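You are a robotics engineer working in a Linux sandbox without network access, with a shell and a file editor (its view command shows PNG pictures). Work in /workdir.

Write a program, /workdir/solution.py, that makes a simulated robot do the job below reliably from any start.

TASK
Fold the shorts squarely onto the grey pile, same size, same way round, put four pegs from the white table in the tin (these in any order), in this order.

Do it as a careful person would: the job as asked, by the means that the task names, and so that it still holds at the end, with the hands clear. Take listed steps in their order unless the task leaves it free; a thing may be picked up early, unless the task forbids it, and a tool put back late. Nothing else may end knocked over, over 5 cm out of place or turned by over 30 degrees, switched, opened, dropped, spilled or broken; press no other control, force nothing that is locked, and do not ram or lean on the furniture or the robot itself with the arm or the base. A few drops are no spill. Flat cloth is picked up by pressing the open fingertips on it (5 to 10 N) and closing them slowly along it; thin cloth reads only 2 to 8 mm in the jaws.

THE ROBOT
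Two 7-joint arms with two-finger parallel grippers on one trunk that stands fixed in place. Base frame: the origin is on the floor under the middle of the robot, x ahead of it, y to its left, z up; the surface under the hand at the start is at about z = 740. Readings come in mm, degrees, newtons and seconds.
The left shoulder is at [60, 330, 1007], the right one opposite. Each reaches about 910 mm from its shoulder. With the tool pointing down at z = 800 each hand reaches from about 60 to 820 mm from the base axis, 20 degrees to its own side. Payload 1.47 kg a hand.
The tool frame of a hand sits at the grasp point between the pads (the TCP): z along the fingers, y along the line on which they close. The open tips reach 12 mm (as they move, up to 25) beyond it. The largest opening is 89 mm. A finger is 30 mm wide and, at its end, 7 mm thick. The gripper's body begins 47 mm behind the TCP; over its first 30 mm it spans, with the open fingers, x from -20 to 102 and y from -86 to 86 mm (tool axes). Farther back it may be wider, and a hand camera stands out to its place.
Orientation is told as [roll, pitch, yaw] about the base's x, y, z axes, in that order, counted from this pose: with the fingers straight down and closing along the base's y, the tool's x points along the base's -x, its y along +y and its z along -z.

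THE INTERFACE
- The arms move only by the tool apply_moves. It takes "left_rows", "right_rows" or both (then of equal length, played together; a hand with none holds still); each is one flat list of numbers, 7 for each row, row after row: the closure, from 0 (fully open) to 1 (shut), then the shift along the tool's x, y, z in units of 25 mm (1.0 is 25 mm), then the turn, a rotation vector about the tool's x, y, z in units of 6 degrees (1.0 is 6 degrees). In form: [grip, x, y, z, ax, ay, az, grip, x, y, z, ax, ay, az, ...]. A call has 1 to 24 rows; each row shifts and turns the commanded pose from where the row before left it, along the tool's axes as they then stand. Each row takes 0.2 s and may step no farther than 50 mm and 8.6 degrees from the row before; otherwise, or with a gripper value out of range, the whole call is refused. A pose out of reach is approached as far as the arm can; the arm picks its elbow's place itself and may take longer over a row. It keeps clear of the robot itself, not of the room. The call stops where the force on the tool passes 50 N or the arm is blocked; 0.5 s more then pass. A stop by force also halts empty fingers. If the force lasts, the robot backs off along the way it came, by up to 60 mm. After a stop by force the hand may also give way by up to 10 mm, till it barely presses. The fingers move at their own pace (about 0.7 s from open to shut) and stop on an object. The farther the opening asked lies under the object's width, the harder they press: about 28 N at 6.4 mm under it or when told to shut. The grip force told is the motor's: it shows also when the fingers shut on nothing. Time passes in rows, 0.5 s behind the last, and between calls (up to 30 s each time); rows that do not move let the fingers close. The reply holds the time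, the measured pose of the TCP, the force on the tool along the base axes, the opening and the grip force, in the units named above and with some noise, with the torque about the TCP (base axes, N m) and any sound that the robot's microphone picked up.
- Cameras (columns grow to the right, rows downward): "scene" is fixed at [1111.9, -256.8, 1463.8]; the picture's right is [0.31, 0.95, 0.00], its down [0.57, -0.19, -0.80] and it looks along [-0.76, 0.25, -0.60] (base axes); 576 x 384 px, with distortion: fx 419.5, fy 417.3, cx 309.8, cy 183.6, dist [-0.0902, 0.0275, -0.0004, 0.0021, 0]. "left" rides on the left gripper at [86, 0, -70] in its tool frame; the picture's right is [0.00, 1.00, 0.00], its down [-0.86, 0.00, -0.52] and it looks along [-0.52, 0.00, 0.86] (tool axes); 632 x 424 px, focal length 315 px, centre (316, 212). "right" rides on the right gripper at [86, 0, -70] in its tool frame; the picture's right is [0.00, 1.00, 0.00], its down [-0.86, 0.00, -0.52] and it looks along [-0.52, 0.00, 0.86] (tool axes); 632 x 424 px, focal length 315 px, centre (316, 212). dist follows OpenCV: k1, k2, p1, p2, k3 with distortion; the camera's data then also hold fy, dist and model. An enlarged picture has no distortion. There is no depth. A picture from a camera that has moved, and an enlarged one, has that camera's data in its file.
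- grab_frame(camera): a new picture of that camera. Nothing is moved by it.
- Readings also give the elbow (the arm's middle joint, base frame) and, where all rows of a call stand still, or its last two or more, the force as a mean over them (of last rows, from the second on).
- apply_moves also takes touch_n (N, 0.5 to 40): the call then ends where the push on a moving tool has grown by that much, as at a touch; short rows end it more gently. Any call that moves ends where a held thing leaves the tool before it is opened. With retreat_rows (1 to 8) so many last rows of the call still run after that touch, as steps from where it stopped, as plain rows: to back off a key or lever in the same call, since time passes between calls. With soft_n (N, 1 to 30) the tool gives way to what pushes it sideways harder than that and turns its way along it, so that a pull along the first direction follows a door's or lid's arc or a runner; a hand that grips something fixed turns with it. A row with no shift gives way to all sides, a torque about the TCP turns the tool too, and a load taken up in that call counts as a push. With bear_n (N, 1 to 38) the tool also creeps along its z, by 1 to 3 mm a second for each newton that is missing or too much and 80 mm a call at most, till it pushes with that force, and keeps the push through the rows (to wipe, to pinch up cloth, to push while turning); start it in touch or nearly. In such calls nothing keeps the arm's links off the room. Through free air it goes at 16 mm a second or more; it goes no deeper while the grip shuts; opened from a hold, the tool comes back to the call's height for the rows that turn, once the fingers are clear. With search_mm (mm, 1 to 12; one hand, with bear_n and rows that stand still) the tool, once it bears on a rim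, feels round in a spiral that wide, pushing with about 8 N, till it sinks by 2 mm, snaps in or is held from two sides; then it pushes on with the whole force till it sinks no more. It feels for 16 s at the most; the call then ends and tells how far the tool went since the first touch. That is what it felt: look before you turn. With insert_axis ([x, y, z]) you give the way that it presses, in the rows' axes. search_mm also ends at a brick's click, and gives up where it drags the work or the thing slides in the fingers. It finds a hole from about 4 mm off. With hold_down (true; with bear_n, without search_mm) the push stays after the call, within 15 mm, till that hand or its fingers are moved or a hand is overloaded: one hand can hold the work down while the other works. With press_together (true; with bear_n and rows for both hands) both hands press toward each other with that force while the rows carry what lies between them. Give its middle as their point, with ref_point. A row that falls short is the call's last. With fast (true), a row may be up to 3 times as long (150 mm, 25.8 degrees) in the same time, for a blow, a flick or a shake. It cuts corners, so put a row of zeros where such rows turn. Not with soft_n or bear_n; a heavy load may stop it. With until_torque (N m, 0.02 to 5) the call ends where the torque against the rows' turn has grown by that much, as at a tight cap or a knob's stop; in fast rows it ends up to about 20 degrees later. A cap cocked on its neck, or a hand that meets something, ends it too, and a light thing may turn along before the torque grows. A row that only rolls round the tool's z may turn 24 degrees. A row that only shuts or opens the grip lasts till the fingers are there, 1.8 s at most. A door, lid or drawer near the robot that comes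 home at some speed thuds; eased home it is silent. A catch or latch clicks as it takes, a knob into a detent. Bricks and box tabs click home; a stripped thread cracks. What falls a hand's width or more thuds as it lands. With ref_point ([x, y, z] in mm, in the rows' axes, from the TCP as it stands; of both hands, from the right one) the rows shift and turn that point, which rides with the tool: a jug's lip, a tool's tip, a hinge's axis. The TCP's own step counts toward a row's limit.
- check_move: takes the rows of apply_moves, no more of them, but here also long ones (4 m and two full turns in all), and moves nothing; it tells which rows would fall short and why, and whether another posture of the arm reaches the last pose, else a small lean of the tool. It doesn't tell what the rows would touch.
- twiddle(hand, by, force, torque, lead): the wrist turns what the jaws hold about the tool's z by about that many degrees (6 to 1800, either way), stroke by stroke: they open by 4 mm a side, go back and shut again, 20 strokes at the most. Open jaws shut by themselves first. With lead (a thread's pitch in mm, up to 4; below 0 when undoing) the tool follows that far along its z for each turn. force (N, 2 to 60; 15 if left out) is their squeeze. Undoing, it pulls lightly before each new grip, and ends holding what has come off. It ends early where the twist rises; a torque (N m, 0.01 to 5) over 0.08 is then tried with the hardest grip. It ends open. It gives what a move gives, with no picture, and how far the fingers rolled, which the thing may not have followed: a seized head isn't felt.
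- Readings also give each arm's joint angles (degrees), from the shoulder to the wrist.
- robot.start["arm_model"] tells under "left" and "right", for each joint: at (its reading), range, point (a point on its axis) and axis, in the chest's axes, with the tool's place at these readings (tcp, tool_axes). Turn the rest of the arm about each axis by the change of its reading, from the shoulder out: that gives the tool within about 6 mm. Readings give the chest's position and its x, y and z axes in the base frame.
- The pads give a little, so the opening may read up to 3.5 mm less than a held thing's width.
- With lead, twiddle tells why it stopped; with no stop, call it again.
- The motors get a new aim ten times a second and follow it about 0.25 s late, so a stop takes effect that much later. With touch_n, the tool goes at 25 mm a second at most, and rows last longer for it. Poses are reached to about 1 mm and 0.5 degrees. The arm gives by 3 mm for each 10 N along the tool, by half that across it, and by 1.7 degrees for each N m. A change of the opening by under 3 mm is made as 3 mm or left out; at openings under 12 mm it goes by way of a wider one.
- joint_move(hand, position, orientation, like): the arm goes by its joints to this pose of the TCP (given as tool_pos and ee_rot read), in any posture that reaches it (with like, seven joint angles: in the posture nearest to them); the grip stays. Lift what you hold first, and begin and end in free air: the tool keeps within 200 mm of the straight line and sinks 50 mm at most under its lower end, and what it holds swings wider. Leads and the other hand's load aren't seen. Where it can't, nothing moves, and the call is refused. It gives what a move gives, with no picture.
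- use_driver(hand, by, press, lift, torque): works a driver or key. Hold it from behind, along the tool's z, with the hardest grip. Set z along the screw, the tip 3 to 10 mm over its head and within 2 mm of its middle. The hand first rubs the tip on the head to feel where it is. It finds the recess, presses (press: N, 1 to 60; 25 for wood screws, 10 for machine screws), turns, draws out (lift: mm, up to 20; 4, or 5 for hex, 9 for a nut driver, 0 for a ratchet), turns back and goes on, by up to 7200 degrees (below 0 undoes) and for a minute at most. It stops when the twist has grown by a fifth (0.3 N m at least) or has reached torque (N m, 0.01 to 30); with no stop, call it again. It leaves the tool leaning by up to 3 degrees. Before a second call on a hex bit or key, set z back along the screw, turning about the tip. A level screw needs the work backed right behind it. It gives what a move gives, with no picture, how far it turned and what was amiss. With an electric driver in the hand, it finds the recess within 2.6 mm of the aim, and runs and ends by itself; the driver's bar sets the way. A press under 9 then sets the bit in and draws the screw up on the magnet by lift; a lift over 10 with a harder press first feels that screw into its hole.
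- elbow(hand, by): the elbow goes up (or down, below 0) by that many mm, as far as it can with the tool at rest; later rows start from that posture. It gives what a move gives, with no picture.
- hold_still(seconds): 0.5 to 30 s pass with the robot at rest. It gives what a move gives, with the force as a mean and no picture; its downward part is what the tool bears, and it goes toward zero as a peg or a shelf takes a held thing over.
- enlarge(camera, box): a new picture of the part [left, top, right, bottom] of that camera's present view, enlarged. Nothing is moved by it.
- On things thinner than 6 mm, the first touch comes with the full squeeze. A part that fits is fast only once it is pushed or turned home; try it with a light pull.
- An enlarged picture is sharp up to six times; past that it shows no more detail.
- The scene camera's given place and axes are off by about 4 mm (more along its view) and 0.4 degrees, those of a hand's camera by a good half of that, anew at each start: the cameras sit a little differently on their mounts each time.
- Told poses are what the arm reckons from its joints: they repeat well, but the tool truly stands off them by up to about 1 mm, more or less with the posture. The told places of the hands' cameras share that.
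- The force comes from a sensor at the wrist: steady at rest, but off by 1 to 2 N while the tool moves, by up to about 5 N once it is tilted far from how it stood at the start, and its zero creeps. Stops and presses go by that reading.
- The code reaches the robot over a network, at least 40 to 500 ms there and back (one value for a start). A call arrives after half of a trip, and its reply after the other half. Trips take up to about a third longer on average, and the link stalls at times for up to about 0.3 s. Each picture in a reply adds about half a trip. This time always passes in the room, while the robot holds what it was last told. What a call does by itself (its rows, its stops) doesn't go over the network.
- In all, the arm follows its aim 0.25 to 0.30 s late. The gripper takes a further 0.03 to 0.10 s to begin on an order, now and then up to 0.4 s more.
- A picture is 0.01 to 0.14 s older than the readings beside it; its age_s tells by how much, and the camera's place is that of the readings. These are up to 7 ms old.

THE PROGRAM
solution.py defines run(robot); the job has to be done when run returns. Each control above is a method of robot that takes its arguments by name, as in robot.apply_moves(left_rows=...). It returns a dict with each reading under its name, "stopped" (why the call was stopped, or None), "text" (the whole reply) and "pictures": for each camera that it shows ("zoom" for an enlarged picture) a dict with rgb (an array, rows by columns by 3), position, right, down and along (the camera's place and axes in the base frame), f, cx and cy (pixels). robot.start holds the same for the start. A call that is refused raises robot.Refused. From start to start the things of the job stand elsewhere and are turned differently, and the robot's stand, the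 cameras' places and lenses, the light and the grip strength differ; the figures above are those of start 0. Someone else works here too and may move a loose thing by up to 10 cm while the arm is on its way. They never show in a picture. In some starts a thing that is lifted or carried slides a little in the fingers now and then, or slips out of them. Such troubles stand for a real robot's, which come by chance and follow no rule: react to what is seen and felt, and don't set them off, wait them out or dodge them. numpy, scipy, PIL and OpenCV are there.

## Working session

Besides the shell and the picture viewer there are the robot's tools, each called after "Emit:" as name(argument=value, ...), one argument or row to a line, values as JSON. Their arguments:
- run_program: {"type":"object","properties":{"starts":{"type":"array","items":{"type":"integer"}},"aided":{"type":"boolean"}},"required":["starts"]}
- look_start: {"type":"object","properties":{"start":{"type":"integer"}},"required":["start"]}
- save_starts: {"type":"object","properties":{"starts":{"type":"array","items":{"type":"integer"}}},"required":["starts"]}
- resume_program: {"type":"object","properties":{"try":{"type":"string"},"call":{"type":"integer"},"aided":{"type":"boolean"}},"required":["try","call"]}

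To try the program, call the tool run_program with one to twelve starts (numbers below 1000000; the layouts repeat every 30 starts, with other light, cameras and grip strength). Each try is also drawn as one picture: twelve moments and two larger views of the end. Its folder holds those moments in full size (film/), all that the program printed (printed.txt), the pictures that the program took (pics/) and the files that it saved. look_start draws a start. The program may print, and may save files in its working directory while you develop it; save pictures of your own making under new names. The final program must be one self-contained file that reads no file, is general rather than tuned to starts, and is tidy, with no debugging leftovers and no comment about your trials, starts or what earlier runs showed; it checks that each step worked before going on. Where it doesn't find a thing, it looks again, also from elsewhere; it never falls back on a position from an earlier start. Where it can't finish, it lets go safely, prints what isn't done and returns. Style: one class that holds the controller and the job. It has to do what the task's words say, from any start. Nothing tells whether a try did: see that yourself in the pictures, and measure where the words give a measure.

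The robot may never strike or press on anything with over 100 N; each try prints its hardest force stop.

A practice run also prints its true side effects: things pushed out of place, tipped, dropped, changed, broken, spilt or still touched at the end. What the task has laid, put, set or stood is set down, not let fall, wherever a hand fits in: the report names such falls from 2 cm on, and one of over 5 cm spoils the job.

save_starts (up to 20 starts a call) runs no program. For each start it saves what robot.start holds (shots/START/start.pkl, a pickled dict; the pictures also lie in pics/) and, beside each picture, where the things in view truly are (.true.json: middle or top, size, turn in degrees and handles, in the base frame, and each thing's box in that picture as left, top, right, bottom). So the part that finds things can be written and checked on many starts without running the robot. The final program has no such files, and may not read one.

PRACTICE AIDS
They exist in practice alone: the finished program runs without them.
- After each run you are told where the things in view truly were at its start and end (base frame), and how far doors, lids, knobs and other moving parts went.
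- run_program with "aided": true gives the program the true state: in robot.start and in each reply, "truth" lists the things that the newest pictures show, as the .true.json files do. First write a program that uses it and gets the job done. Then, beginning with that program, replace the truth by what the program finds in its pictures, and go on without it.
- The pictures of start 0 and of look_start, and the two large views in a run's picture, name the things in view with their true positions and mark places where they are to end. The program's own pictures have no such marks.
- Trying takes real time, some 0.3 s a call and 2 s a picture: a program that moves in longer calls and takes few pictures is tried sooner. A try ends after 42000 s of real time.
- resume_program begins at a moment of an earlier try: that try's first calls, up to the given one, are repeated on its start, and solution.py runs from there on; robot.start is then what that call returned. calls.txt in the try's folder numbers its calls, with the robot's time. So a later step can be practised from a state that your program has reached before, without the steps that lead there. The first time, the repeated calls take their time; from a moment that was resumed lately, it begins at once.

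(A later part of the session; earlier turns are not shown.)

```bash
cd /workdir; sed -n 345,602p src/sol.py
```

```text
            centre = np.mean(hem, axis=0)
            axis = np.mean(waist, axis=0) - centre
            yaw = azimuth_of(axis)
        width, length = np.linalg.norm(hem[0] - hem[1]), np.linalg.norm(axis)
        return {'centre': centre, 'yaw': yaw, 'outline': outline, 'hem': hem, 'length': length, 'width': width,
                'whole': 590 < width < 680 and 440 < length < 520 and 340 < np.linalg.norm(waist[0] - waist[1]) < 450}

    @staticmethod
    def edges(frame, x):
        """The least and the greatest y of an outline at this x, both in its own frame."""
        local = to_frame(frame['outline'], frame['centre'], frame['yaw'])
        across = local[np.argsort(np.abs(local[:, 0] - x))[:40], 1]
        return across.min(), across.max()

    def find_pile(self, views, centre, yaw, reach):
        """Fits the outline of folded shorts to the steps from grey to white, within reach of a guess."""
        points, normals = [], []
        for begin, end in zip(PILE_SHAPE, np.roll(PILE_SHAPE, -1, axis=0)):
            length = np.linalg.norm(end - begin)
            points += list(np.linspace(begin, end, int(length / 9) + 3)[1:-1])
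            normals += [(end - begin)[::-1] * [-1, 1] / length] * (len(points) - len(normals))
        points, normals = np.array(points), np.array(normals)
        maps = []
        for view in views:
            level = cv2.blur(self.warp(view, view['level'], PILE_TOP - 4), (3, 3))
            plain = self.top_view(view, view['plain'], PILE_TOP - 4)
            maps.append(np.where(cv2.erode(plain, np.ones((3, 3), np.uint8)), level, np.nan))

        def fit(centres, angle, band):
            back = turn('z', -angle)[:2, :2]
            cells = [np.clip(np.rint((points + side * band * normals) @ back + centres[:, None] - MAP_ORIGIN).astype(int),
                             0, np.array(MAP_SIZE) - 1).T for side in (1, -1)]
            steps = [level[cells[0][1], cells[0][0]] - level[cells[1][1], cells[1][0]] for level in maps]
            scores = np.nan_to_num(np.clip(np.fmax.reduce(steps), -0.1, 0.3)).mean(axis=0) / 0.3
            return scores.max(), angle, centres[scores.argmax()]

        for span, pitch, swivel, band in ((reach, 10, 4, 9), (12, 3, 1, 5), (3, 1, 0.3, 3)):
            steps = np.arange(-span, span + 1, pitch)
            centres = np.asarray(centre[:2]) + np.array(list(itertools.product(steps, steps)))
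            score, yaw, centre = max((fit(centres, yaw + k * swivel, band) for k in range(-4, 5)), key=lambda f: f[0])
        return {'centre': centre, 'yaw': yaw, 'size': PILE_SIZE, 'score': score} if score > 0.2 else None

    @staticmethod
    def look_pose(hand, point, azimuth, height=340.0):
        """A pose from which the hand's camera sees the table round the point, clear of the fingers."""
        return (*reachable(hand, at_height(point, TABLE + height) - 25 * heading(azimuth), aim(azimuth, 22)), OPEN)

    def survey(self):
        """Finds the spread shorts and the tin from above."""
        start = [self.sort_pixels(picture, camera) for camera, picture in self.robot.start['pictures'].items()]
        outline = self.cloth_outline(start, TABLE + 5)
        middle = np.array([500.0, 0.0]) if outline is None else (outline.min(axis=0) + outline.max(axis=0)) / 2
        for height in (340, 340, 400, 440):
            poses = {'right': self.look_pose('right', middle + [0, -270], -90, height),
                     'left': self.look_pose('left', middle + [0, 270], 90, height)}
            for hand in [hand for hand in poses if not self.swing(hand, *poses[hand][:2])]:
                self.travel(hand, *poses[hand][:2])
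            views = [self.look(hand) for hand in HANDS]
            self.shorts = self.find_flat_shorts(views)
            self.tin = self.find_tin(views[0]) or self.tin
            if self.shorts and self.shorts['whole']:
                return
            outline = self.cloth_outline(views + [self.look('scene')], TABLE + 5)
            if outline is not None:
                middle = (outline.min(axis=0) + outline.max(axis=0)) / 2
        raise RuntimeError('the shorts were not found lying flat')

    def locate_tin(self, turned=0.0):
        """Brings the left hand over the tin, turned by so much against its sides, and measures it anew."""
        guess = self.tin['centre'] if self.tin else place_in(self.shorts, 260, 380, 0)
        for height in (190, 260, 340, 400):
            azimuth = self.grip_azimuth('left', guess, wrap(self.tin['yaw'], 90) + turned if self.tin else 0)
            self.travel('left', *self.look_pose('left', guess, azimuth, height)[:2])
            tin = self.find_tin(self.look('left'))
            if tin and tin['whole']:
                self.tin = tin
                return
            rough = tin or self.find_tin(self.look('scene'))
            guess = rough['centre'] if rough else guess
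        raise RuntimeError('the tin was not found')

    # ---------------------------------------------------------------- freeing the cloth from the tin

    def touches_tin(self):
        return bool(self.tin) and box_distance(self.tin, self.shorts['outline']).min() < 7

    def draw_tin_off(self, home):
        """Pins the cloth down, tips the tin toward it and draws it off, then stands it 30 mm beside its home."""
        self.locate_tin()
        outline, yaw = self.shorts['outline'], self.shorts['yaw']
        caught = outline[np.argmin(box_distance(self.tin, outline))]
        lengthwise = yaw + wrap(self.tin['yaw'] - yaw, 90)
        along, outward, axes = heading(lengthwise), heading(lengthwise + 90), aim(lengthwise)
        pivot = at_height(self.tin['centre'], TABLE + 2) - (TIN_SIDE / 2 - 1) * outward
        pivot += np.clip((caught - self.tin['centre']) @ along[:2], -30, 30) * along
        wall = tip_pose(pivot + 20 * UP, axes)[0]
        pin = place_in(self.shorts, to_frame(caught, self.shorts['centre'], yaw)[0] + 14, 50, TABLE + 6)
        pinning = aim(yaw + 75, max(35, least_lean('right', pin, yaw + 75)))

        def tipped(angle, shift):
            tilt = Rotation.from_rotvec(angle * along, degrees=True).as_matrix()
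            return {'left': (pivot + tilt @ (wall - pivot) + 34 * UP + shift, tilt @ axes)}

        self.travel('right', *tip_pose(pin + 70 * UP, pinning), elbow_out=30)
        self.go({'left': (wall + 32 * UP, axes, 24.0), 'right': (*tip_pose(pin + 20 * UP, pinning), self.V.get('pg', 14.0))})
        if self.go({'left': (wall,), 'right': tip_pose(pin, pinning)}, step=6, touch_n=8):
            self.go({'left': (None, None, 0.0)})
        if self.holds('left'):
            if self.V.get('pin') == 'axis':
                try:
                    self.go({'right': (), 'rows': 4}, bear_n=24, hold_down=True, insert_axis=(pinning.T @ -UP).tolist())
                except self.robot.Refused:
                    self.V['pin'] = 'pos'
            if self.V.get('pin', 'pos') == 'pos':
                for depth in (10, 3, 3):
                    if self.force('right')[2] < 15:
                        self.go({'right': (self.tcp('right') - depth * UP,)}, step=3)
            self.go(tipped(0, -4 * outward), carrying=True)
        for force in (18, 24, 30):
            if not (self.holds('left') and self.go(tipped(45, 5 * outward), carrying=True)):
                break
            if self.go(tipped(45, 65 * outward), step=10, carrying=True, touch_n=force):
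                break
            self.go(tipped(45, 25 * outward), tipped(-10, 25 * outward), carrying=True)
        if self.holds('left'):
            aside = at_height(home - self.tin['centre'], 0) + 30 * outward
            self.go(tipped(0, aside), {'left': (wall + aside + 6 * UP,)}, carrying=True)
            self.go({'left': (wall + aside - 3 * UP,)}, step=3, carrying=True, touch_n=3)
            self.go({'left': (None, None, 24.0)})
        self.go({hand: (self.tcp(hand) + 90 * UP,) for hand in HANDS})

    def free_shorts(self):
        """A tin that stands on the edge of the cloth catches it and would be dragged along."""
        home = self.tin['centre'] if self.tin else None
        for _ in range(3):
            if not self.touches_tin():
                return
            self.draw_tin_off(home)
            self.survey()
        if self.touches_tin():
            raise RuntimeError('the shorts stay caught on the tin')

    # ---------------------------------------------------------------- first fold: left half onto right half

    def corner_grip(self, opening):
        """The right hand's grip on the left corner of the hem that keeps its wrist clear of the left arm."""
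        yaw = self.shorts['yaw']
        joints = [SHOULDER['left'] - 267 * UP, SHOULDER['left'], np.array(self.state['left_elbow'], float),
                  self.tcp('left') - WRIST_BEHIND * self.axes('left')[:, 2]]
        left_arm = np.vstack([np.linspace(a, b, 20) for a, b in zip(joints, joints[1:])])
        choices = []
        for angle in range(45, 96, 10):
            inset = [np.interp(angle, [45, 75], [6, 0]), np.interp(angle, [45, 75], [-6, -22]), 0]
            middle = at_height(self.shorts['hem'][0], TABLE + 3) + turn('z', yaw) @ inset
            middle -= (opening / 2 - 10) * heading(yaw + angle + 90)
            for lean in range(least_lean('right', middle, yaw + angle), 62, 4):
                tcp, axes = tip_pose(middle + 20 * UP, aim(yaw + angle, lean))
                room = np.linalg.norm(left_arm - (tcp - WRIST_BEHIND * axes[:, 2]), axis=1).min()
                choices.append((min(room, 190) - 0.3 * angle - 0.1 * lean - 2 * max(lean - 40, 0), angle, lean, middle))
        return max(choices, key=lambda choice: choice[0])[1:]

    def side_grip(self, opening):
        """The left hand's grip on the left edge, a little short of the waistband."""
        x, angle = self.shorts['length'] - 85, -20
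        middle = place_in(self.shorts, x, self.edges(self.shorts, x)[1], TABLE + 3)
        middle -= (opening / 2 - 10) * heading(self.shorts['yaw'] + angle + 90)
        return angle, least_lean('left', middle, self.shorts['yaw'] + angle), middle

    def take_edge(self):
        """Pinches up the left edge with both hands; returns each hand's turn against the shorts and its lean."""
        yaw, opening = self.shorts['yaw'], {'left': self.V.get('ol', 43.0), 'right': self.V.get('or', 33.0)}
        grips = {'left': self.side_grip(opening['left'])}
        angle, lean, middle = grips['left']
        self.travel('left', *tip_pose(middle + 85 * UP, aim(yaw + angle, lean)), elbow_out=45)
        grips['right'] = angle, lean, middle = self.corner_grip(opening['right'])
        self.travel('right', *tip_pose(middle + [30, -170, 70], aim(yaw + angle, max(lean, 25))), elbow_out=55)
        self.go({'right': (*tip_pose(middle + [15, -90, 40], aim(yaw + angle, max(lean, 25))), opening['right'])})
        for attempt in range(4):
            places = {hand: (middle - 3 * attempt * heading(yaw + angle + 90), aim(yaw + angle, lean),
                             opening[hand] + 6 * attempt)
                      for hand, (angle, lean, middle) in grips.items() if not self.holds(hand)}
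            if attempt:
                self.go({hand: (None, None, 24.0) for hand in places})
            self.pinch(places, 7 + attempt, 8, True)
            if all(map(self.holds, HANDS)):
                return {hand: grip[:2] for hand, grip in grips.items()}
        raise RuntimeError('the edge of the shorts could not be pinched up')

    def fold_lengthwise(self):
        """Lays the left half on the right half; if the cloth is lost early it is laid back, and False returned."""
        grips, yaw = self.take_edge(), self.shorts['yaw']
        held = {hand: to_frame(self.tip(hand), self.shorts['centre'], yaw) for hand in HANDS}
        short = {'left': self.V.get('kl', 20), 'right': self.V.get('kr', 6)}

        def flap(hand, phase, slack, mirrored):
            """Up to the fold line at phase 1, then straight down to the other side at phase 2."""
            (x, width), (angle, lean) = held[hand], grips[hand]
            if phase <= 1:
                arc = phase * math.pi / 2
                y, z = width * math.cos(arc), width * (math.sin(arc) + 1 - math.cos(arc)) / 2
            else:
                y, z = (1 - phase) * (width - short[hand]), (2 - phase) * width + (phase - 1) * 18
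            if hand == 'left':
                outward_lean, last_lean, last_angle = lean * (1 - phase / 2), 0, -10
            else:
                outward_lean = np.interp(phase, [0, 0.6, 1.1, 1.8], [lean, 45, 40, 0])
                last_lean, last_angle = np.interp(phase, [1.4, 1.95], [0, mirrored * lean]), -angle
                x += np.interp(phase, [0.5, 1.7], [0, self.V.get('slack', 8)])
            spin = np.interp(phase, [0.8, 1.9], [0, last_angle - angle])
            axes = turn('z', yaw + angle) @ turn('y', -outward_lean) @ aim(spin, last_lean)
            return reachable(hand, place_in(self.shorts, x, y + slack, TABLE + 2 + z), axes, near=200, far=635)

        steps = [(phase, self.V.get('d', 25) * min(phase, 1) ** 2) for phase in np.linspace(0, 2, 27)] + [(2, 0)]
        path, upright = ([{hand: flap(hand, *step, mirrored) for hand in HANDS} for step in steps] for mirrored in (1, 0))
        if not self.go(*path[1:], carrying=True):
            reached = np.argmin([np.linalg.norm(key['left'][0] - self.tcp('left')) for key in path])
            if reached < 19:
                self.go(*path[reached::-1])
                self.let_go()
                return False
            self.go(*upright[reached:])
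        self.peek('left', 'right')
        away = {'left': heading(yaw - 90), 'right': heading(yaw - 135)}
        self.go({hand: (None, None, 24.0) for hand in HANDS},
                *[{hand: self.shifted(hand, far * away[hand] + rise * UP) for hand in HANDS}
                  for far, rise in ((12, -3), (38, -3), (38, 60))], step=20)
        return True

    def smooth(self):
        """Strokes the upper layer outward with shut fingers, which rolls out ridges and a turned-up edge."""
        axes = turn('z', self.shorts['yaw']) @ turn('x', 15) @ aim(0)

        def over(x, y, height):
            return {'right': (*reachable('right', place_in(self.shorts, x, y, TABLE + height), axes, near=200), 0.0)}

        self.go({'left': reachable('left', place_in(self.shorts, 370, 170, TABLE + 170), self.axes('left')),
                 **over(80, -130, 70)})
        self.peek('scene')
        keys = []
        for x in (80, 210, 340):
            end = self.edges(self.shorts, x)[0] + 15
            keys += [over(x, -35, 45), over(x, -55, 15), {**over(x, end, 15), 'rows': 8}, over(x, end, 50)]
        self.go(*keys)

    # ---------------------------------------------------------------- second fold: across, onto the pile

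    def measure_for_pile(self):
        """Finds the half-folded shorts and the pile to their right; returns the shorts' box."""
        spots = {'left': place_in(self.shorts, 240, -150, 0), 'right': place_in(self.shorts, 270, -470, 0)}
        for height in (340, 380, 420):
            for hand in ('right', 'left'):
                self.travel(hand, *self.look_pose(hand, spots[hand], -90, height)[:2], elbow_out=20)
            self.go({hand: (None, None, OPEN) for hand in HANDS})
            views = [self.look(hand) for hand in HANDS]
            outline = self.cloth_outline(views, TABLE + 10)
            self.pile = self.find_pile(views[1:], spots['right'], self.shorts['yaw'], 130) or self.pile
            if outline is not None and self.pile:
                return box_around(outline, square_yaw(outline, self.shorts['yaw']))
```

```bash
cd /workdir; cat src/wrap.py; cat tmp/b.py; cat dev/show.py; cat src/build.py; ls runs/015_start20 | head -80
```

```text
# ======== development wrapper
import pickle, time, traceback
class Proxy:
    def __init__(s, r):
        s.r=r; s.start=r.start; s.Refused=r.Refused; s.f=open('log.txt','w'); s.n=0; s.tag=''
    def log(s,*a): print(*a,file=s.f,flush=True)
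    def __getattr__(s,name):
        fn=getattr(s.r,name)
        def call(**kw):
            s.n+=1
            who='>'.join(f.name for f in traceback.extract_stack()[:-1] if 'solution' in f.filename and f.name not in ('run','go','look','swing','travel','<listcomp>','<dictcomp>','inner'))[-40:]
            try: l=fn(**kw)
            except s.Refused as e: s.log(f'[{s.n}] {who} REFUSED',e); raise
            if name=='grab_frame':
                pickle.dump((l['pictures'][kw['camera']],l.get('truth'),s.last.get(kw['camera']+'_finger_gap') if hasattr(s,'last') and isinstance(s.last,dict) else 89),open(f"{who.split('>')[-1]}_{kw['camera']}_{s.n}.pkl",'wb'))
                s.log(f'[{s.n}] {who} pic',kw['camera'])
                for S in l.get('truth') or []:
                    if S['name']=='blue shorts': s.log('      T shorts',np.array(S['own_corners']).astype(int).tolist(),S['neck'],S['top_z'])
                    elif S['name'] in('tin','peg','folded grey shorts'): s.log('      T',S['name'][:6],S['centre'],S['yaw'],S['tilt'])
                return l
            if 'left_tool_pos' not in l: s.log(f'[{s.n}] {who} {name}',l['text'][:300]); return l
            s.last=l
            hs=[h for h in HANDS if h+'_rows' in kw or kw.get('hand')==h]
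            def tip(h):
                R=Rotation.from_euler('xyz',l[h+'_ee_rot'],degrees=True).as_matrix()@TOOL_DOWN
                return np.round(np.array(l[h+'_tool_pos'])+tip_offset(R)).astype(int).tolist()
            s.log(f"[{s.n}] {who} {'JM ' if name=='joint_move' else ''}t={l['time']:.1f}",(l['stopped'] or '')[:90],*[f"| {h[0]} {tip(h)} f={np.round(l[h+'_ft_force']).astype(int).tolist()} gap={l[h+'_finger_gap']} q={np.round(l[h+'_joint angles']).astype(int).tolist()}".replace(', ',',') for h in hs],*[f'!! {k[:11]}: {str(v)[:120]}' for k,v in l.items() if 'reach' in k or 'sound' in k or 'heard' in k])
            return l
        return call
    last=None
def brief(v):
    if isinstance(v,dict): return {k:brief(x) for k,x in v.items() if k not in('outline',)}
    if isinstance(v,(list,tuple)): return [brief(x) for x in v]
    if isinstance(v,np.ndarray): return np.round(v,1).tolist()
    return round(float(v),1) if isinstance(v,(float,np.floating)) else v
def traced(cls,names):
    for n in names:
        if not hasattr(cls,n): continue
        def mk(n,f):
            def inner(self,*a,**k):
                r=f(self,*a,**k); self.robot.log('   =',n,brief(r)); return r
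            return inner
        setattr(cls,n,mk(n,getattr(cls,n)))
def run(robot):
    p=Proxy(robot); st,v=VAR.get(tuple(robot.start['left_tool_pos'][:2]),(None,{})); p.log('start',st,v)
    cls=type('D',(Dev if 'Dev' in globals() else Job,),{'V':v})
    traced(cls,['find_flat_shorts','find_tin','find_pile','corner_grip','side_grip','touches_tin','measure_for_pile','loose_pegs','misfit','pick_peg','set_down','take_crease'])
    cls(p).run()
import sys; sys.path.insert(0,'/workdir/src')
from build import build
V={0:dict(pin='axis'),29:dict(),9:dict(d=35),14:dict(pin='axis',d=15),20:dict(),22:dict(pin='axis',d=35),17:dict(d=15),
24:dict(),27:dict(d=35),11:dict(),122:dict(),123:dict(d=35)}
build(V); print(list(V))
import sys,glob,os,pickle,re; sys.path.insert(0,'/workdir/dev')
from vis import *
# usage: show.py run_prefix names... ; name 'o:x' = ortho; 'x#k' = k-th match of x*.pkl (default last)
pre=sys.argv[1]; names=[a for a in sys.argv[2:] if '=' not in a]; opt=dict(a.split('=') for a in sys.argv[2:] if '=' in a)
H=int(opt.get('h',300)); Wd=int(H*float(opt.get('asp',1.5)))
box=[float(v) for v in opt.get('box','200,850,-600,375').split(',')]
dirs=sorted(glob.glob(f'/workdir/runs/{pre}*'),key=lambda d:int(d.split('start')[-1].split('_')[0]))
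if 'only' in opt: dirs=[d for d in dirs if d.split('start')[-1] in opt['only'].split(',')]
rows=[]
for d in dirs:
    row=[]
    for n in names:
        o=n.startswith('o:'); nm=n.split(':')[-1]; k=-1
        if '#' in nm: nm,k=nm.split('#'); k=int(k)
        fs=sorted(glob.glob(f"{d}/{nm}*.pkl"),key=lambda f:int((re.findall(r'_(\d+)\.pkl',f) or [0])[0]))
        im=np.zeros((H,Wd,3),np.uint8)
        if fs and -len(fs)<=k<len(fs):
            p=pickle.load(open(fs[k],'rb'))[0]
            if o:
                b=list(box)
                if 'rel' in opt:
                    _,xh,yc=np.loadtxt('/workdir/tmp/lay.txt')[int(d.split('start')[-1])%30]; b=[b[0]+xh,b[1]+xh,b[2]+yc,b[3]+yc]
                res=max((b[1]-b[0])/H,(b[3]-b[2])/Wd)
                a=ortho(p,*b,float(opt.get('z',750)),res)[:H,:Wd]; im[:a.shape[0],:a.shape[1]]=a
            else: im=cv2.resize(cv2.cvtColor(p['rgb'],cv2.COLOR_RGB2BGR),(Wd,H),interpolation=cv2.INTER_AREA)
        cv2.putText(im,d.split('start')[-1]+' '+n,(30,H-8),0,0.5,(0,255,0),1)
        row.append(im)
    rows.append(row)
if 'cols' in opt:
    c=int(opt['cols']); al=[i for r in rows for i in r]
    while len(al)%c: al.append(al[0]*0)
    rows=[al[i:i+c] for i in range(0,len(al),c)]
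cv2.imwrite('/workdir/tmp/a.png',np.vstack([np.hstack(r) for r in rows]))
import pickle,sys,os
def build(variants={},extra=None):
    V={}
    for s,v in variants.items():
        d=pickle.load(open(f'/workdir/shots/{s}/start.pkl','rb')); V[tuple(d['left_tool_pos'][:2])]=(s,v)
    src=open('/workdir/src/sol.py').read()+(open('/workdir/src/'+extra).read() if extra else '')+open('/workdir/src/wrap.py').read()+'VAR='+repr(V)+'\n'
    compile(src,'solution.py','exec'); open('/workdir/solution.py','w').write(src)
if __name__=='__main__': build()
calls.txt
film
film.png
fold_onto_pile_left_51.pkl
fold_onto_pile_right_52.pkl
locate_tin_left_119.pkl
locate_tin_left_126.pkl
locate_tin_left_171.pkl
locate_tin_left_216.pkl
locate_tin_left_259.pkl
locate_tin_left_6.pkl
locate_tin_left_92.pkl
log.txt
measure_for_pile_left_43.pkl
measure_for_pile_right_44.pkl
misfit_right_57.pkl
peek_left_33.pkl
peek_right_34.pkl
peek_scene_37.pkl
pick_peg_left_100.pkl
pick_peg_left_103.pkl
pick_peg_left_106.pkl
pick_peg_left_113.pkl
pick_peg_left_150.pkl
pick_peg_left_153.pkl
pick_peg_left_155.pkl
pick_peg_left_157.pkl
pick_peg_left_160.pkl
pick_peg_left_163.pkl
pick_peg_left_166.pkl
pick_peg_left_169.pkl
pick_peg_left_195.pkl
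pick_peg_left_198.pkl
pick_peg_left_200.pkl
pick_peg_left_202.pkl
pick_peg_left_205.pkl
pick_peg_left_208.pkl
pick_peg_left_211.pkl
pick_peg_left_214.pkl
pick_peg_left_240.pkl
pick_peg_left_243.pkl
pick_peg_left_245.pkl
pick_peg_left_247.pkl
pick_peg_left_250.pkl
pick_peg_left_253.pkl
pick_peg_left_255.pkl
pick_peg_left_257.pkl
pick_peg_left_76.pkl
pick_peg_left_79.pkl
pick_peg_left_81.pkl
pick_peg_left_83.pkl
pick_peg_left_86.pkl
pick_peg_right_135.pkl
pick_peg_right_138.pkl
pick_peg_right_140.pkl
pick_peg_right_142.pkl
pick_peg_right_180.pkl
pick_peg_right_183.pkl
pick_peg_right_185.pkl
pick_peg_right_187.pkl
pick_peg_right_225.pkl
pick_peg_right_228.pkl
pick_peg_right_230.pkl
pick_peg_right_232.pkl
pick_peg_right_63.pkl
pick_peg_right_66.pkl
pick_peg_right_68.pkl
pick_peg_right_70.pkl
pics
printed.txt
scan_left_145.pkl
scan_left_147.pkl
scan_left_190.pkl
scan_left_192.pkl
scan_left_235.pkl
scan_left_237.pkl
scan_left_73.pkl
scan_right_128.pkl
scan_right_130.pkl
scan_right_132.pkl
```

```bash
cd /workdir; sed -n 290,346p src/sol.py; grep -n "" runs/015_start20/log.txt | sed -n 95,260p | cut -c1-260
```

```text
        plane = np.column_stack([(1, 0, 0), (0, 1, 0), at_height(MAP_ORIGIN, z) - view['position']])
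        return cv2.warpPerspective(image, view['matrix'] @ plane, MAP_SIZE,
                                   flags=cv2.INTER_LINEAR | cv2.WARP_INVERSE_MAP)

    def top_view(self, view, mask, z):
        return (self.warp(view, mask, z) > 127).astype(np.uint8)

    def solids(self, view, colour, height):
        """Boxes round the footprints of the upright things of one colour that stand on the table."""
        mask = cv2.morphologyEx(view[colour], cv2.MORPH_CLOSE, np.ones((3, 3), np.uint8))
        boxes = []
        for contour in cv2.findContours(mask, cv2.RETR_EXTERNAL, cv2.CHAIN_APPROX_SIMPLE)[0]:
            if cv2.contourArea(contour) < 25:
                continue
            patch = cv2.fillConvexPoly(np.zeros_like(mask), cv2.convexHull(contour), 255)
            rim = (cv2.dilate(patch, np.ones((15, 15), np.uint8)) > patch) & (view['clear'] > 0)
            if (view['plain'] | view['blue'])[rim].sum() < 0.35 * 255 * rim.sum():
                continue
            base = self.top_view(view, patch, TABLE + 2) & self.top_view(view, patch, TABLE + height - 2)
            for outline in outlines(base, 150)[:1]:
                centre, size, yaw = cv2.minAreaRect(outline.astype(np.float32))
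                if size[0] < size[1]:
                    size, yaw = size[::-1], yaw + 90
                left, top, width, depth = cv2.boundingRect(contour)
                whole = min(left, top) > 0 and left + width < mask.shape[1] and top + depth < mask.shape[0]
                boxes.append({'centre': np.array(centre), 'size': np.array(size), 'yaw': wrap(yaw, 180),
                              'outline': outline, 'whole': whole})
        return boxes

    def find_tin(self, view):
        tins = [box for box in self.solids(view, 'red', TIN_HEIGHT) if 100 < box['size'][1] <= box['size'][0] < 140]
        return min(tins, key=lambda box: box['size'][0] - box['size'][1], default=None)

    def find_pegs(self, view):
        pegs = [box for box in self.solids(view, 'yellow', PEG_HEIGHT) if 30 < box['size'][0] < 160]
        for peg in pegs:
            moments = cv2.moments(peg['outline'].astype(np.float32))
            peg['whole'] &= bool(58 < peg['size'][0] < 90 and peg['size'][1] > 13)
            peg['yaw'] = azimuth_of((moments['mu20'] - moments['mu02'], 2 * moments['mu11'])) / 2
        return pegs

    def cloth_outline(self, views, z):
        mask = np.maximum.reduce([self.top_view(view, view['blue'], z) for view in views])
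        parts = outlines(cv2.morphologyEx(mask, cv2.MORPH_OPEN, np.ones((3, 3), np.uint8)), 8000)
        return np.vstack(parts) if parts else None

    def find_flat_shorts(self, views):
        """The spread shorts: a frame on the middle of the hem, x toward the waistband, and their outline."""
        outline = self.cloth_outline(views, TABLE + 5)
        if outline is None:
            return None
        yaw = 0.0
        for _ in range(3):
            hem = [outline[np.argmax(outline @ heading(yaw + side)[:2])] for side in (135, -135)]
            waist = [outline[np.argmax(outline @ heading(yaw + side)[:2])] for side in (30, -30)]
            centre = np.mean(hem, axis=0)
            axis = np.mean(waist, axis=0) - centre
95:      T peg [296.0, 515.0, 748.0] 141.0 0
96:      T peg [200.0, 317.0, 748.0] 75.0 0
97:      T folded [492.0, -350.0, 764.0] -87.0 0
98:      T folded [497.0, -344.0, 748.0] -90.0 0
99:[35] fold_lengthwise t=68.2  | l [599,-99,813] f=[0,0,0] gap=24.5 q=[21,58,34,58,-30,72,40] | r [231,-200,809] f=[1,1,1] gap=24.0 q=[-81,6,138,149,-22,75,166]
100:[36] smooth t=72.0  | l [604,293,906] f=[0,0,0] gap=24.5 q=[-32,21,41,102,-15,63,3] | r [312,-3,806] f=[0,0,0] gap=0.0 q=[-52,19,97,150,-22,23,64]
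101:[37] smooth>peek pic scene
102:      T shorts [[248, -198, 760], [229, -216, 742], [703, -93, 744], [686, -80, 758]] [701.0, 104.0, 748.0] 769.0
103:      T peg [283.0, -222.0, 748.0] -3.0 0
104:      T peg [230.0, -339.0, 748.0] 68.0 0
105:      T peg [200.0, 317.0, 748.0] 75.0 0
106:      T tin [458.0, 508.0, 762.0] -90.0 0
107:      T folded [492.0, -350.0, 764.0] -87.0 0
108:      T folded [497.0, -344.0, 748.0] -90.0 0
109:[38] smooth t=77.5  | r [441,-11,752] f=[0,0,-1] gap=0.0 q=[-19,32,53,131,-30,24,55]
110:[39] smooth t=82.7  | r [570,-110,787] f=[0,0,0] gap=0.0 q=[-32,40,55,113,-27,40,36]
111:[40] fold_onto_pile>measure_for_pile JM t=84.8  | r [497,-312,1073] f=[1,0,0] gap=0.0 q=[6,-5,7,102,-21,88,105]
112:[41] fold_onto_pile>measure_for_pile JM t=87.0  | l [470,9,1073] f=[0,0,1] gap=24.5 q=[24,-1,7,101,20,70,-65]
113:[42] fold_onto_pile>measure_for_pile t=88.5  | l [471,9,1073] f=[1,-1,1] gap=88.8 q=[23,-1,7,101,20,70,-65] | r [497,-312,1073] f=[1,0,0] gap=88.8 q=[6,-5,7,103,-21,88,105]
114:[43] fold_onto_pile>measure_for_pile pic left
115:      T shorts [[241, -202, 750], [229, -216, 742], [703, -93, 744], [688, -81, 757]] [701.0, 104.0, 749.0] 769.0
116:      T peg [283.0, -222.0, 748.0] -3.0 0
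117:      T peg [230.0, -339.0, 748.0] 68.0 0
118:      T peg [200.0, 317.0, 748.0] 75.0 0
119:      T folded [492.0, -350.0, 764.0] -87.0 0
120:      T folded [497.0, -344.0, 748.0] -90.0 0
121:[44] fold_onto_pile>measure_for_pile pic right
122:      T shorts [[241, -202, 750], [229, -216, 742], [703, -93, 744], [688, -81, 757]] [701.0, 104.0, 749.0] 769.0
123:      T peg [283.0, -222.0, 748.0] -3.0 0
124:      T peg [230.0, -339.0, 748.0] 68.0 0
125:      T peg [200.0, 317.0, 748.0] 75.0 0
126:      T folded [492.0, -350.0, 764.0] -87.0 0
127:      T folded [497.0, -344.0, 748.0] -90.0 0
128:   = find_pile {'centre': [489.4, -353.4], 'yaw': 3.4, 'size': [272.0, 310.0], 'score': 0.4}
129:   = measure_for_pile {'centre': [469.5, -53.0], 'yaw': 0.9, 'size': [487.3, 321.0]}
130:[45] fold_onto_pile>take_crease>pinch t=91.4  | l [442,82,780] f=[0,0,0] gap=78.8 q=[26,12,8,131,-3,36,-54] | r [442,-150,781] f=[0,0,0] gap=79.2 q=[12,8,13,138,-2,35,116]
131:[46] fold_onto_pile>take_crease>pinch t=92.4  | l [441,80,750] f=[0,0,0] gap=79.2 q=[26,17,7,132,-4,32,-53] | r [445,-150,750] f=[0,0,0] gap=79.2 q=[13,13,12,138,-5,30,118]
132:[47] fold_onto_pile>take_crease>pinch t=94.4  | l [442,80,737] f=[0,0,3] gap=78.5 q=[26,19,7,132,-5,30,-52] | r [445,-150,736] f=[0,-1,4] gap=77.5 q=[13,15,11,138,-6,28,118]
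133:[48] fold_onto_pile>take_crease>pinch t=99.0  | l [444,78,746] f=[0,-1,10] gap=8.5 q=[26,18,7,132,-5,30,-52] | r [447,-149,745] f=[0,1,7] gap=9.2 q=[14,14,11,138,-6,28,118]
134:   = take_crease 25.0
135:[49] fold_onto_pile t=101.8  | l [445,79,1048] f=[0,-1,-1] gap=8.0 q=[24,-3,9,103,1,81,-56] | r [448,-149,1047] f=[0,1,-1] gap=8.8 q=[12,-9,12,109,2,81,113]
136:[50] fold_onto_pile t=104.8  | l [507,-216,1040] f=[2,-4,0] gap=8.0 q=[44,40,16,49,-11,76,-32] | r [523,-455,1044] f=[0,3,-1] gap=8.8 q=[-5,0,-10,100,0,80,71]
137:[51] fold_onto_pile pic left
138:      T shorts [[516, -497, 870], [532, -511, 850], [539, -383, 811], [550, -362, 819]] [557.0, -198.0, 830.0] 1078.0
139:      T peg [283.0, -223.0, 748.0] -1.0 0
140:      T peg [230.0, -339.0, 748.0] 68.0 0
141:      T peg [200.0, 317.0, 748.0] 75.0 0
142:      T folded [492.0, -350.0, 764.0] -87.0 0
143:      T folded [497.0, -344.0, 748.0] -90.0 0
144:[52] fold_onto_pile pic right
145:      T shorts [[510, -498, 870], [524, -513, 850], [536, -384, 810], [548, -362, 818]] [554.0, -201.0, 829.0] 1078.0
146:      T peg [283.0, -223.0, 748.0] -1.0 0
147:      T peg [230.0, -339.0, 748.0] 68.0 0
148:      T peg [200.0, 317.0, 748.0] 75.0 0
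149:      T folded [492.0, -350.0, 764.0] -87.0 0
150:      T folded [497.0, -344.0, 748.0] -90.0 0
151:   = find_pile {'centre': [489.4, -359.4], 'yaw': 3.0, 'size': [272.0, 310.0], 'score': 0.6}
152:[53] fold_onto_pile t=107.8  | l [610,-218,1032] f=[2,-6,-1] gap=8.0 q=[39,46,14,47,-12,60,-37] | r [622,-456,1037] f=[0,5,-1] gap=8.8 q=[-5,21,-10,75,4,84,72]
153:[54] fold_onto_pile t=111.4  | l [389,-239,795] f=[1,-3,1] gap=8.0 q=[50,46,15,76,-13,59,-20] | r [396,-470,795] f=[1,3,0] gap=8.8 q=[-8,-5,-14,150,-2,35,66]
154:[55] fold_onto_pile t=113.6  | l [323,-242,873] f=[0,0,0] gap=32.0 q=[53,36,17,80,-11,66,-15] | r [330,-473,875] f=[0,0,0] gap=32.0 q=[-14,-28,-14,155,-8,54,66]
155:[56] misfit t=117.2  | l [383,224,957] f=[0,0,0] gap=88.8 q=[25,-26,-6,139,-3,66,-25] | r [490,-324,1082] f=[1,0,0] gap=88.8 q=[-7,-7,18,103,-19,89,102]
156:[57] misfit pic right
157:      T shorts [[538, -507, 776], [574, -512, 750], [613, -377, 776], [599, -351, 800]] [570.0, -183.0, 778.0] 803.0
158:      T peg [283.0, -223.0, 748.0] -1.0 0
159:      T peg [230.0, -339.0, 748.0] 68.0 0
160:      T peg [200.0, 317.0, 748.0] 75.0 0
161:      T folded [492.0, -350.0, 764.0] -87.0 0
162:      T folded [497.0, -344.0, 748.0] -90.0 0
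163:      T tin [458.0, 508.0, 762.0] -90.0 0
164:   = misfit [22.2, 3.5, -19.5, 15.4]
165:[58] gather_pegs>park JM t=119.3  | l [390,514,1024] f=[1,0,0] gap=88.8 q=[-29,-31,0,136,0,60,1]
166:[59] gather_pegs>scan JM t=122.1  | r [313,-299,1063] f=[1,0,0] gap=88.8 q=[7,-64,0,149,0,73,0]
167:[60] gather_pegs>scan pic right
168:      T shorts [[538, -507, 776], [574, -512, 750], [613, -377, 776], [599, -351, 800]] [570.0, -183.0, 778.0] 803.0
169:      T peg [283.0, -223.0, 748.0] -1.0 0
170:      T peg [230.0, -339.0, 748.0] 68.0 0
171:      T peg [200.0, 317.0, 748.0] 75.0 0
172:      T tin [458.0, 508.0, 762.0] -90.0 0
173:      T folded [492.0, -350.0, 764.0] -87.0 0
174:      T folded [497.0, -344.0, 748.0] -90.0 0
175:   = find_tin None
176:   = loose_pegs [{'centre': [235.5, -342.4], 'size': [69.8, 21.9], 'yaw': 68.8, 'whole': True}, {'centre': [286.5, -227.5], 'size': [69.0, 19.0], 'yaw': -2.3, 'whole': True}]
177:[61] gather_pegs>pick_peg>hover JM t=126.5  | r [236,-340,867] f=[0,0,0] gap=88.8 q=[-125,80,129,164,-43,97,-26]
178:[62] gather_pegs>pick_peg>hover t=127.9  | r [236,-339,867] f=[0,0,0] gap=60.0 q=[-125,80,129,164,-43,97,-26]
179:[63] gather_pegs>pick_peg pic right
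180:      T shorts [[538, -507, 776], [574, -512, 750], [613, -377, 776], [599, -351, 800]] [570.0, -183.0, 778.0] 803.0
181:      T peg [283.0, -223.0, 748.0] -1.0 0
182:      T peg [230.0, -339.0, 748.0] 68.0 0
183:      T peg [200.0, 317.0, 748.0] 75.0 0
184:      T folded [492.0, -350.0, 764.0] -87.0 0
185:      T folded [497.0, -344.0, 748.0] -90.0 0
186:      T tin [458.0, 508.0, 762.0] -90.0 0
187:   = find_tin None
188:   = loose_pegs []
189:[64] gather_pegs>pick_peg>hover JM t=131.7  | r [231,-352,1035] f=[0,0,0] gap=60.0 q=[-22,-64,-1,147,12,97,-90]
190:[65] gather_pegs>pick_peg>hover t=132.5  | r [232,-353,1034] f=[0,0,0] gap=60.0 q=[-22,-64,-1,147,12,97,-90]
191:[66] gather_pegs>pick_peg pic right
192:      T shorts [[538, -507, 776], [574, -512, 750], [613, -377, 776], [599, -351, 800]] [570.0, -183.0, 778.0] 803.0
193:      T peg [283.0, -223.0, 748.0] -1.0 0
194:      T peg [230.0, -339.0, 748.0] 68.0 0
195:      T peg [200.0, 317.0, 748.0] 75.0 0
196:      T tin [458.0, 508.0, 762.0] -90.0 0
197:      T folded [492.0, -350.0, 764.0] -87.0 0
198:      T folded [497.0, -344.0, 748.0] -90.0 0
199:   = find_tin None
200:   = loose_pegs []
201:[67] gather_pegs>pick_peg>hover t=133.4  | r [231,-354,1035] f=[0,0,0] gap=60.0 q=[-22,-63,0,146,11,97,-89]
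202:[68] gather_pegs>pick_peg pic right
203:      T shorts [[538, -507, 776], [574, -512, 750], [613, -377, 776], [599, -351, 800]] [570.0, -183.0, 778.0] 803.0
204:      T peg [283.0, -223.0, 748.0] -1.0 0
205:      T peg [230.0, -339.0, 748.0] 68.0 0
206:      T peg [200.0, 317.0, 748.0] 75.0 0
207:      T tin [458.0, 508.0, 762.0] -90.0 0
208:      T folded [492.0, -350.0, 764.0] -87.0 0
209:      T folded [497.0, -344.0, 748.0] -90.0 0
210:   = find_tin None
211:   = loose_pegs []
212:[69] gather_pegs>pick_peg>hover t=134.4  | r [231,-352,1034] f=[0,0,0] gap=60.0 q=[-22,-64,-1,147,12,97,-90]
213:[70] gather_pegs>pick_peg pic right
214:      T shorts [[538, -507, 776], [574, -512, 750], [613, -377, 776], [599, -351, 800]] [570.0, -183.0, 778.0] 803.0
215:      T peg [283.0, -223.0, 748.0] -1.0 0
216:      T peg [230.0, -339.0, 748.0] 68.0 0
217:      T peg [200.0, 317.0, 748.0] 75.0 0
218:      T tin [458.0, 508.0, 762.0] -90.0 0
219:      T folded [492.0, -350.0, 764.0] -87.0 0
220:      T folded [497.0, -344.0, 748.0] -90.0 0
221:   = find_tin None
222:   = loose_pegs []
223:   = pick_peg False
224:[71] gather_pegs>park JM t=137.2  | r [390,-515,1024] f=[0,1,0] gap=60.0 q=[-29,-31,0,136,0,60,1]
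225:[72] gather_pegs>scan JM t=140.0  | l [437,395,1063] f=[0,0,-1] gap=88.8 q=[1,-29,0,128,-20,70,64]
226:[73] gather_pegs>scan pic left
227:      T shorts [[538, -507, 776], [574, -512, 750], [613, -377, 776], [599, -351, 800]] [570.0, -183.0, 778.0] 803.0
228:      T peg [283.0, -223.0, 748.0] -1.0 0
229:      T peg [230.0, -339.0, 748.0] 68.0 0
230:      T peg [296.0, 515.0, 748.0] 141.0 0
231:      T peg [200.0, 317.0, 748.0] 75.0 0
232:      T folded [492.0, -350.0, 764.0] -87.0 0
233:      T tin [458.0, 508.0, 762.0] -90.0 0
234:      T folded [497.0, -344.0, 748.0] -90.0 0
235:   = find_tin {'centre': [457.5, 511.4], 'size': [120.1, 118.5], 'yaw': 89.2, 'whole': True}
236:   = loose_pegs [{'centre': [193.9, 317.2], 'size': [75.5, 21.2], 'yaw': 73.1, 'whole': True}, {'centre': [295.9, 517.7], 'size': [66.1, 17.8], 'yaw': -38.5, 'whole': True}]
237:[74] gather_pegs>pick_peg>hover JM t=143.7  | l [237,-341,868] f=[0,0,0] gap=88.8 q=[74,52,2,52,-2,75,-35]
238:[75] gather_pegs>pick_peg>hover t=145.3  | l [235,-342,866] f=[0,0,0] gap=60.0 q=[75,52,2,53,-2,74,-35]
239:[76] gather_pegs>pick_peg pic left
240:      T shorts [[538, -507, 776], [574, -512, 750], [613, -377, 776], [599, -351, 800]] [570.0, -183.0, 778.0] 803.0
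241:      T peg [283.0, -223.0, 748.0] -1.0 0
242:      T peg [230.0, -339.0, 748.0] 68.0 0
243:      T peg [200.0, 317.0, 748.0] 75.0 0
244:      T folded [492.0, -350.0, 764.0] -87.0 0
245:      T folded [497.0, -344.0, 748.0] -90.0 0
246:   = find_tin None
247:   = loose_pegs []
248:[77] gather_pegs>pick_peg>hover JM t=146.5  | l [240,-333,1036] f=[0,0,1] gap=60.0 q=[69,38,6,52,3,78,-37]
249:[78] gather_pegs>pick_peg>hover t=147.3  | l [239,-332,1033] f=[0,0,1] gap=60.0 q=[69,37,6,54,3,77,-37]
250:[79] gather_pegs>pick_peg pic left
251:      T shorts [[538, -507, 776], [574, -512, 750], [613, -377, 776], [599, -351, 800]] [570.0, -183.0, 778.0] 803.0
252:      T peg [283.0, -223.0, 748.0] -1.0 0
253:      T peg [230.0, -339.0, 748.0] 68.0 0
254:      T peg [200.0, 317.0, 748.0] 75.0 0
255:      T folded [492.0, -350.0, 764.0] -87.0 0
256:      T folded [497.0, -344.0, 748.0] -90.0 0
257:   = find_tin None
258:   = loose_pegs []
259:[80] gather_pegs>pick_peg>hover t=148.3  | l [240,-332,1034] f=[0,0,1] gap=60.0 q=[69,38,6,53,3,77,-38]
260:[81] gather_pegs>pick_peg pic left
```

```bash
cd /workdir; python dev/show.py 015 only=20 'pick_peg_right_63' 'pick_peg_right_66' 'pick_peg_left_76' 'pick_peg_left_79' 'pick_peg_left_100' 'pick_peg_left_103' 'scan_right_60' 'misfit' 'fold_onto_pile_right' cols=3 h=340
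```

```text
(no output)
```

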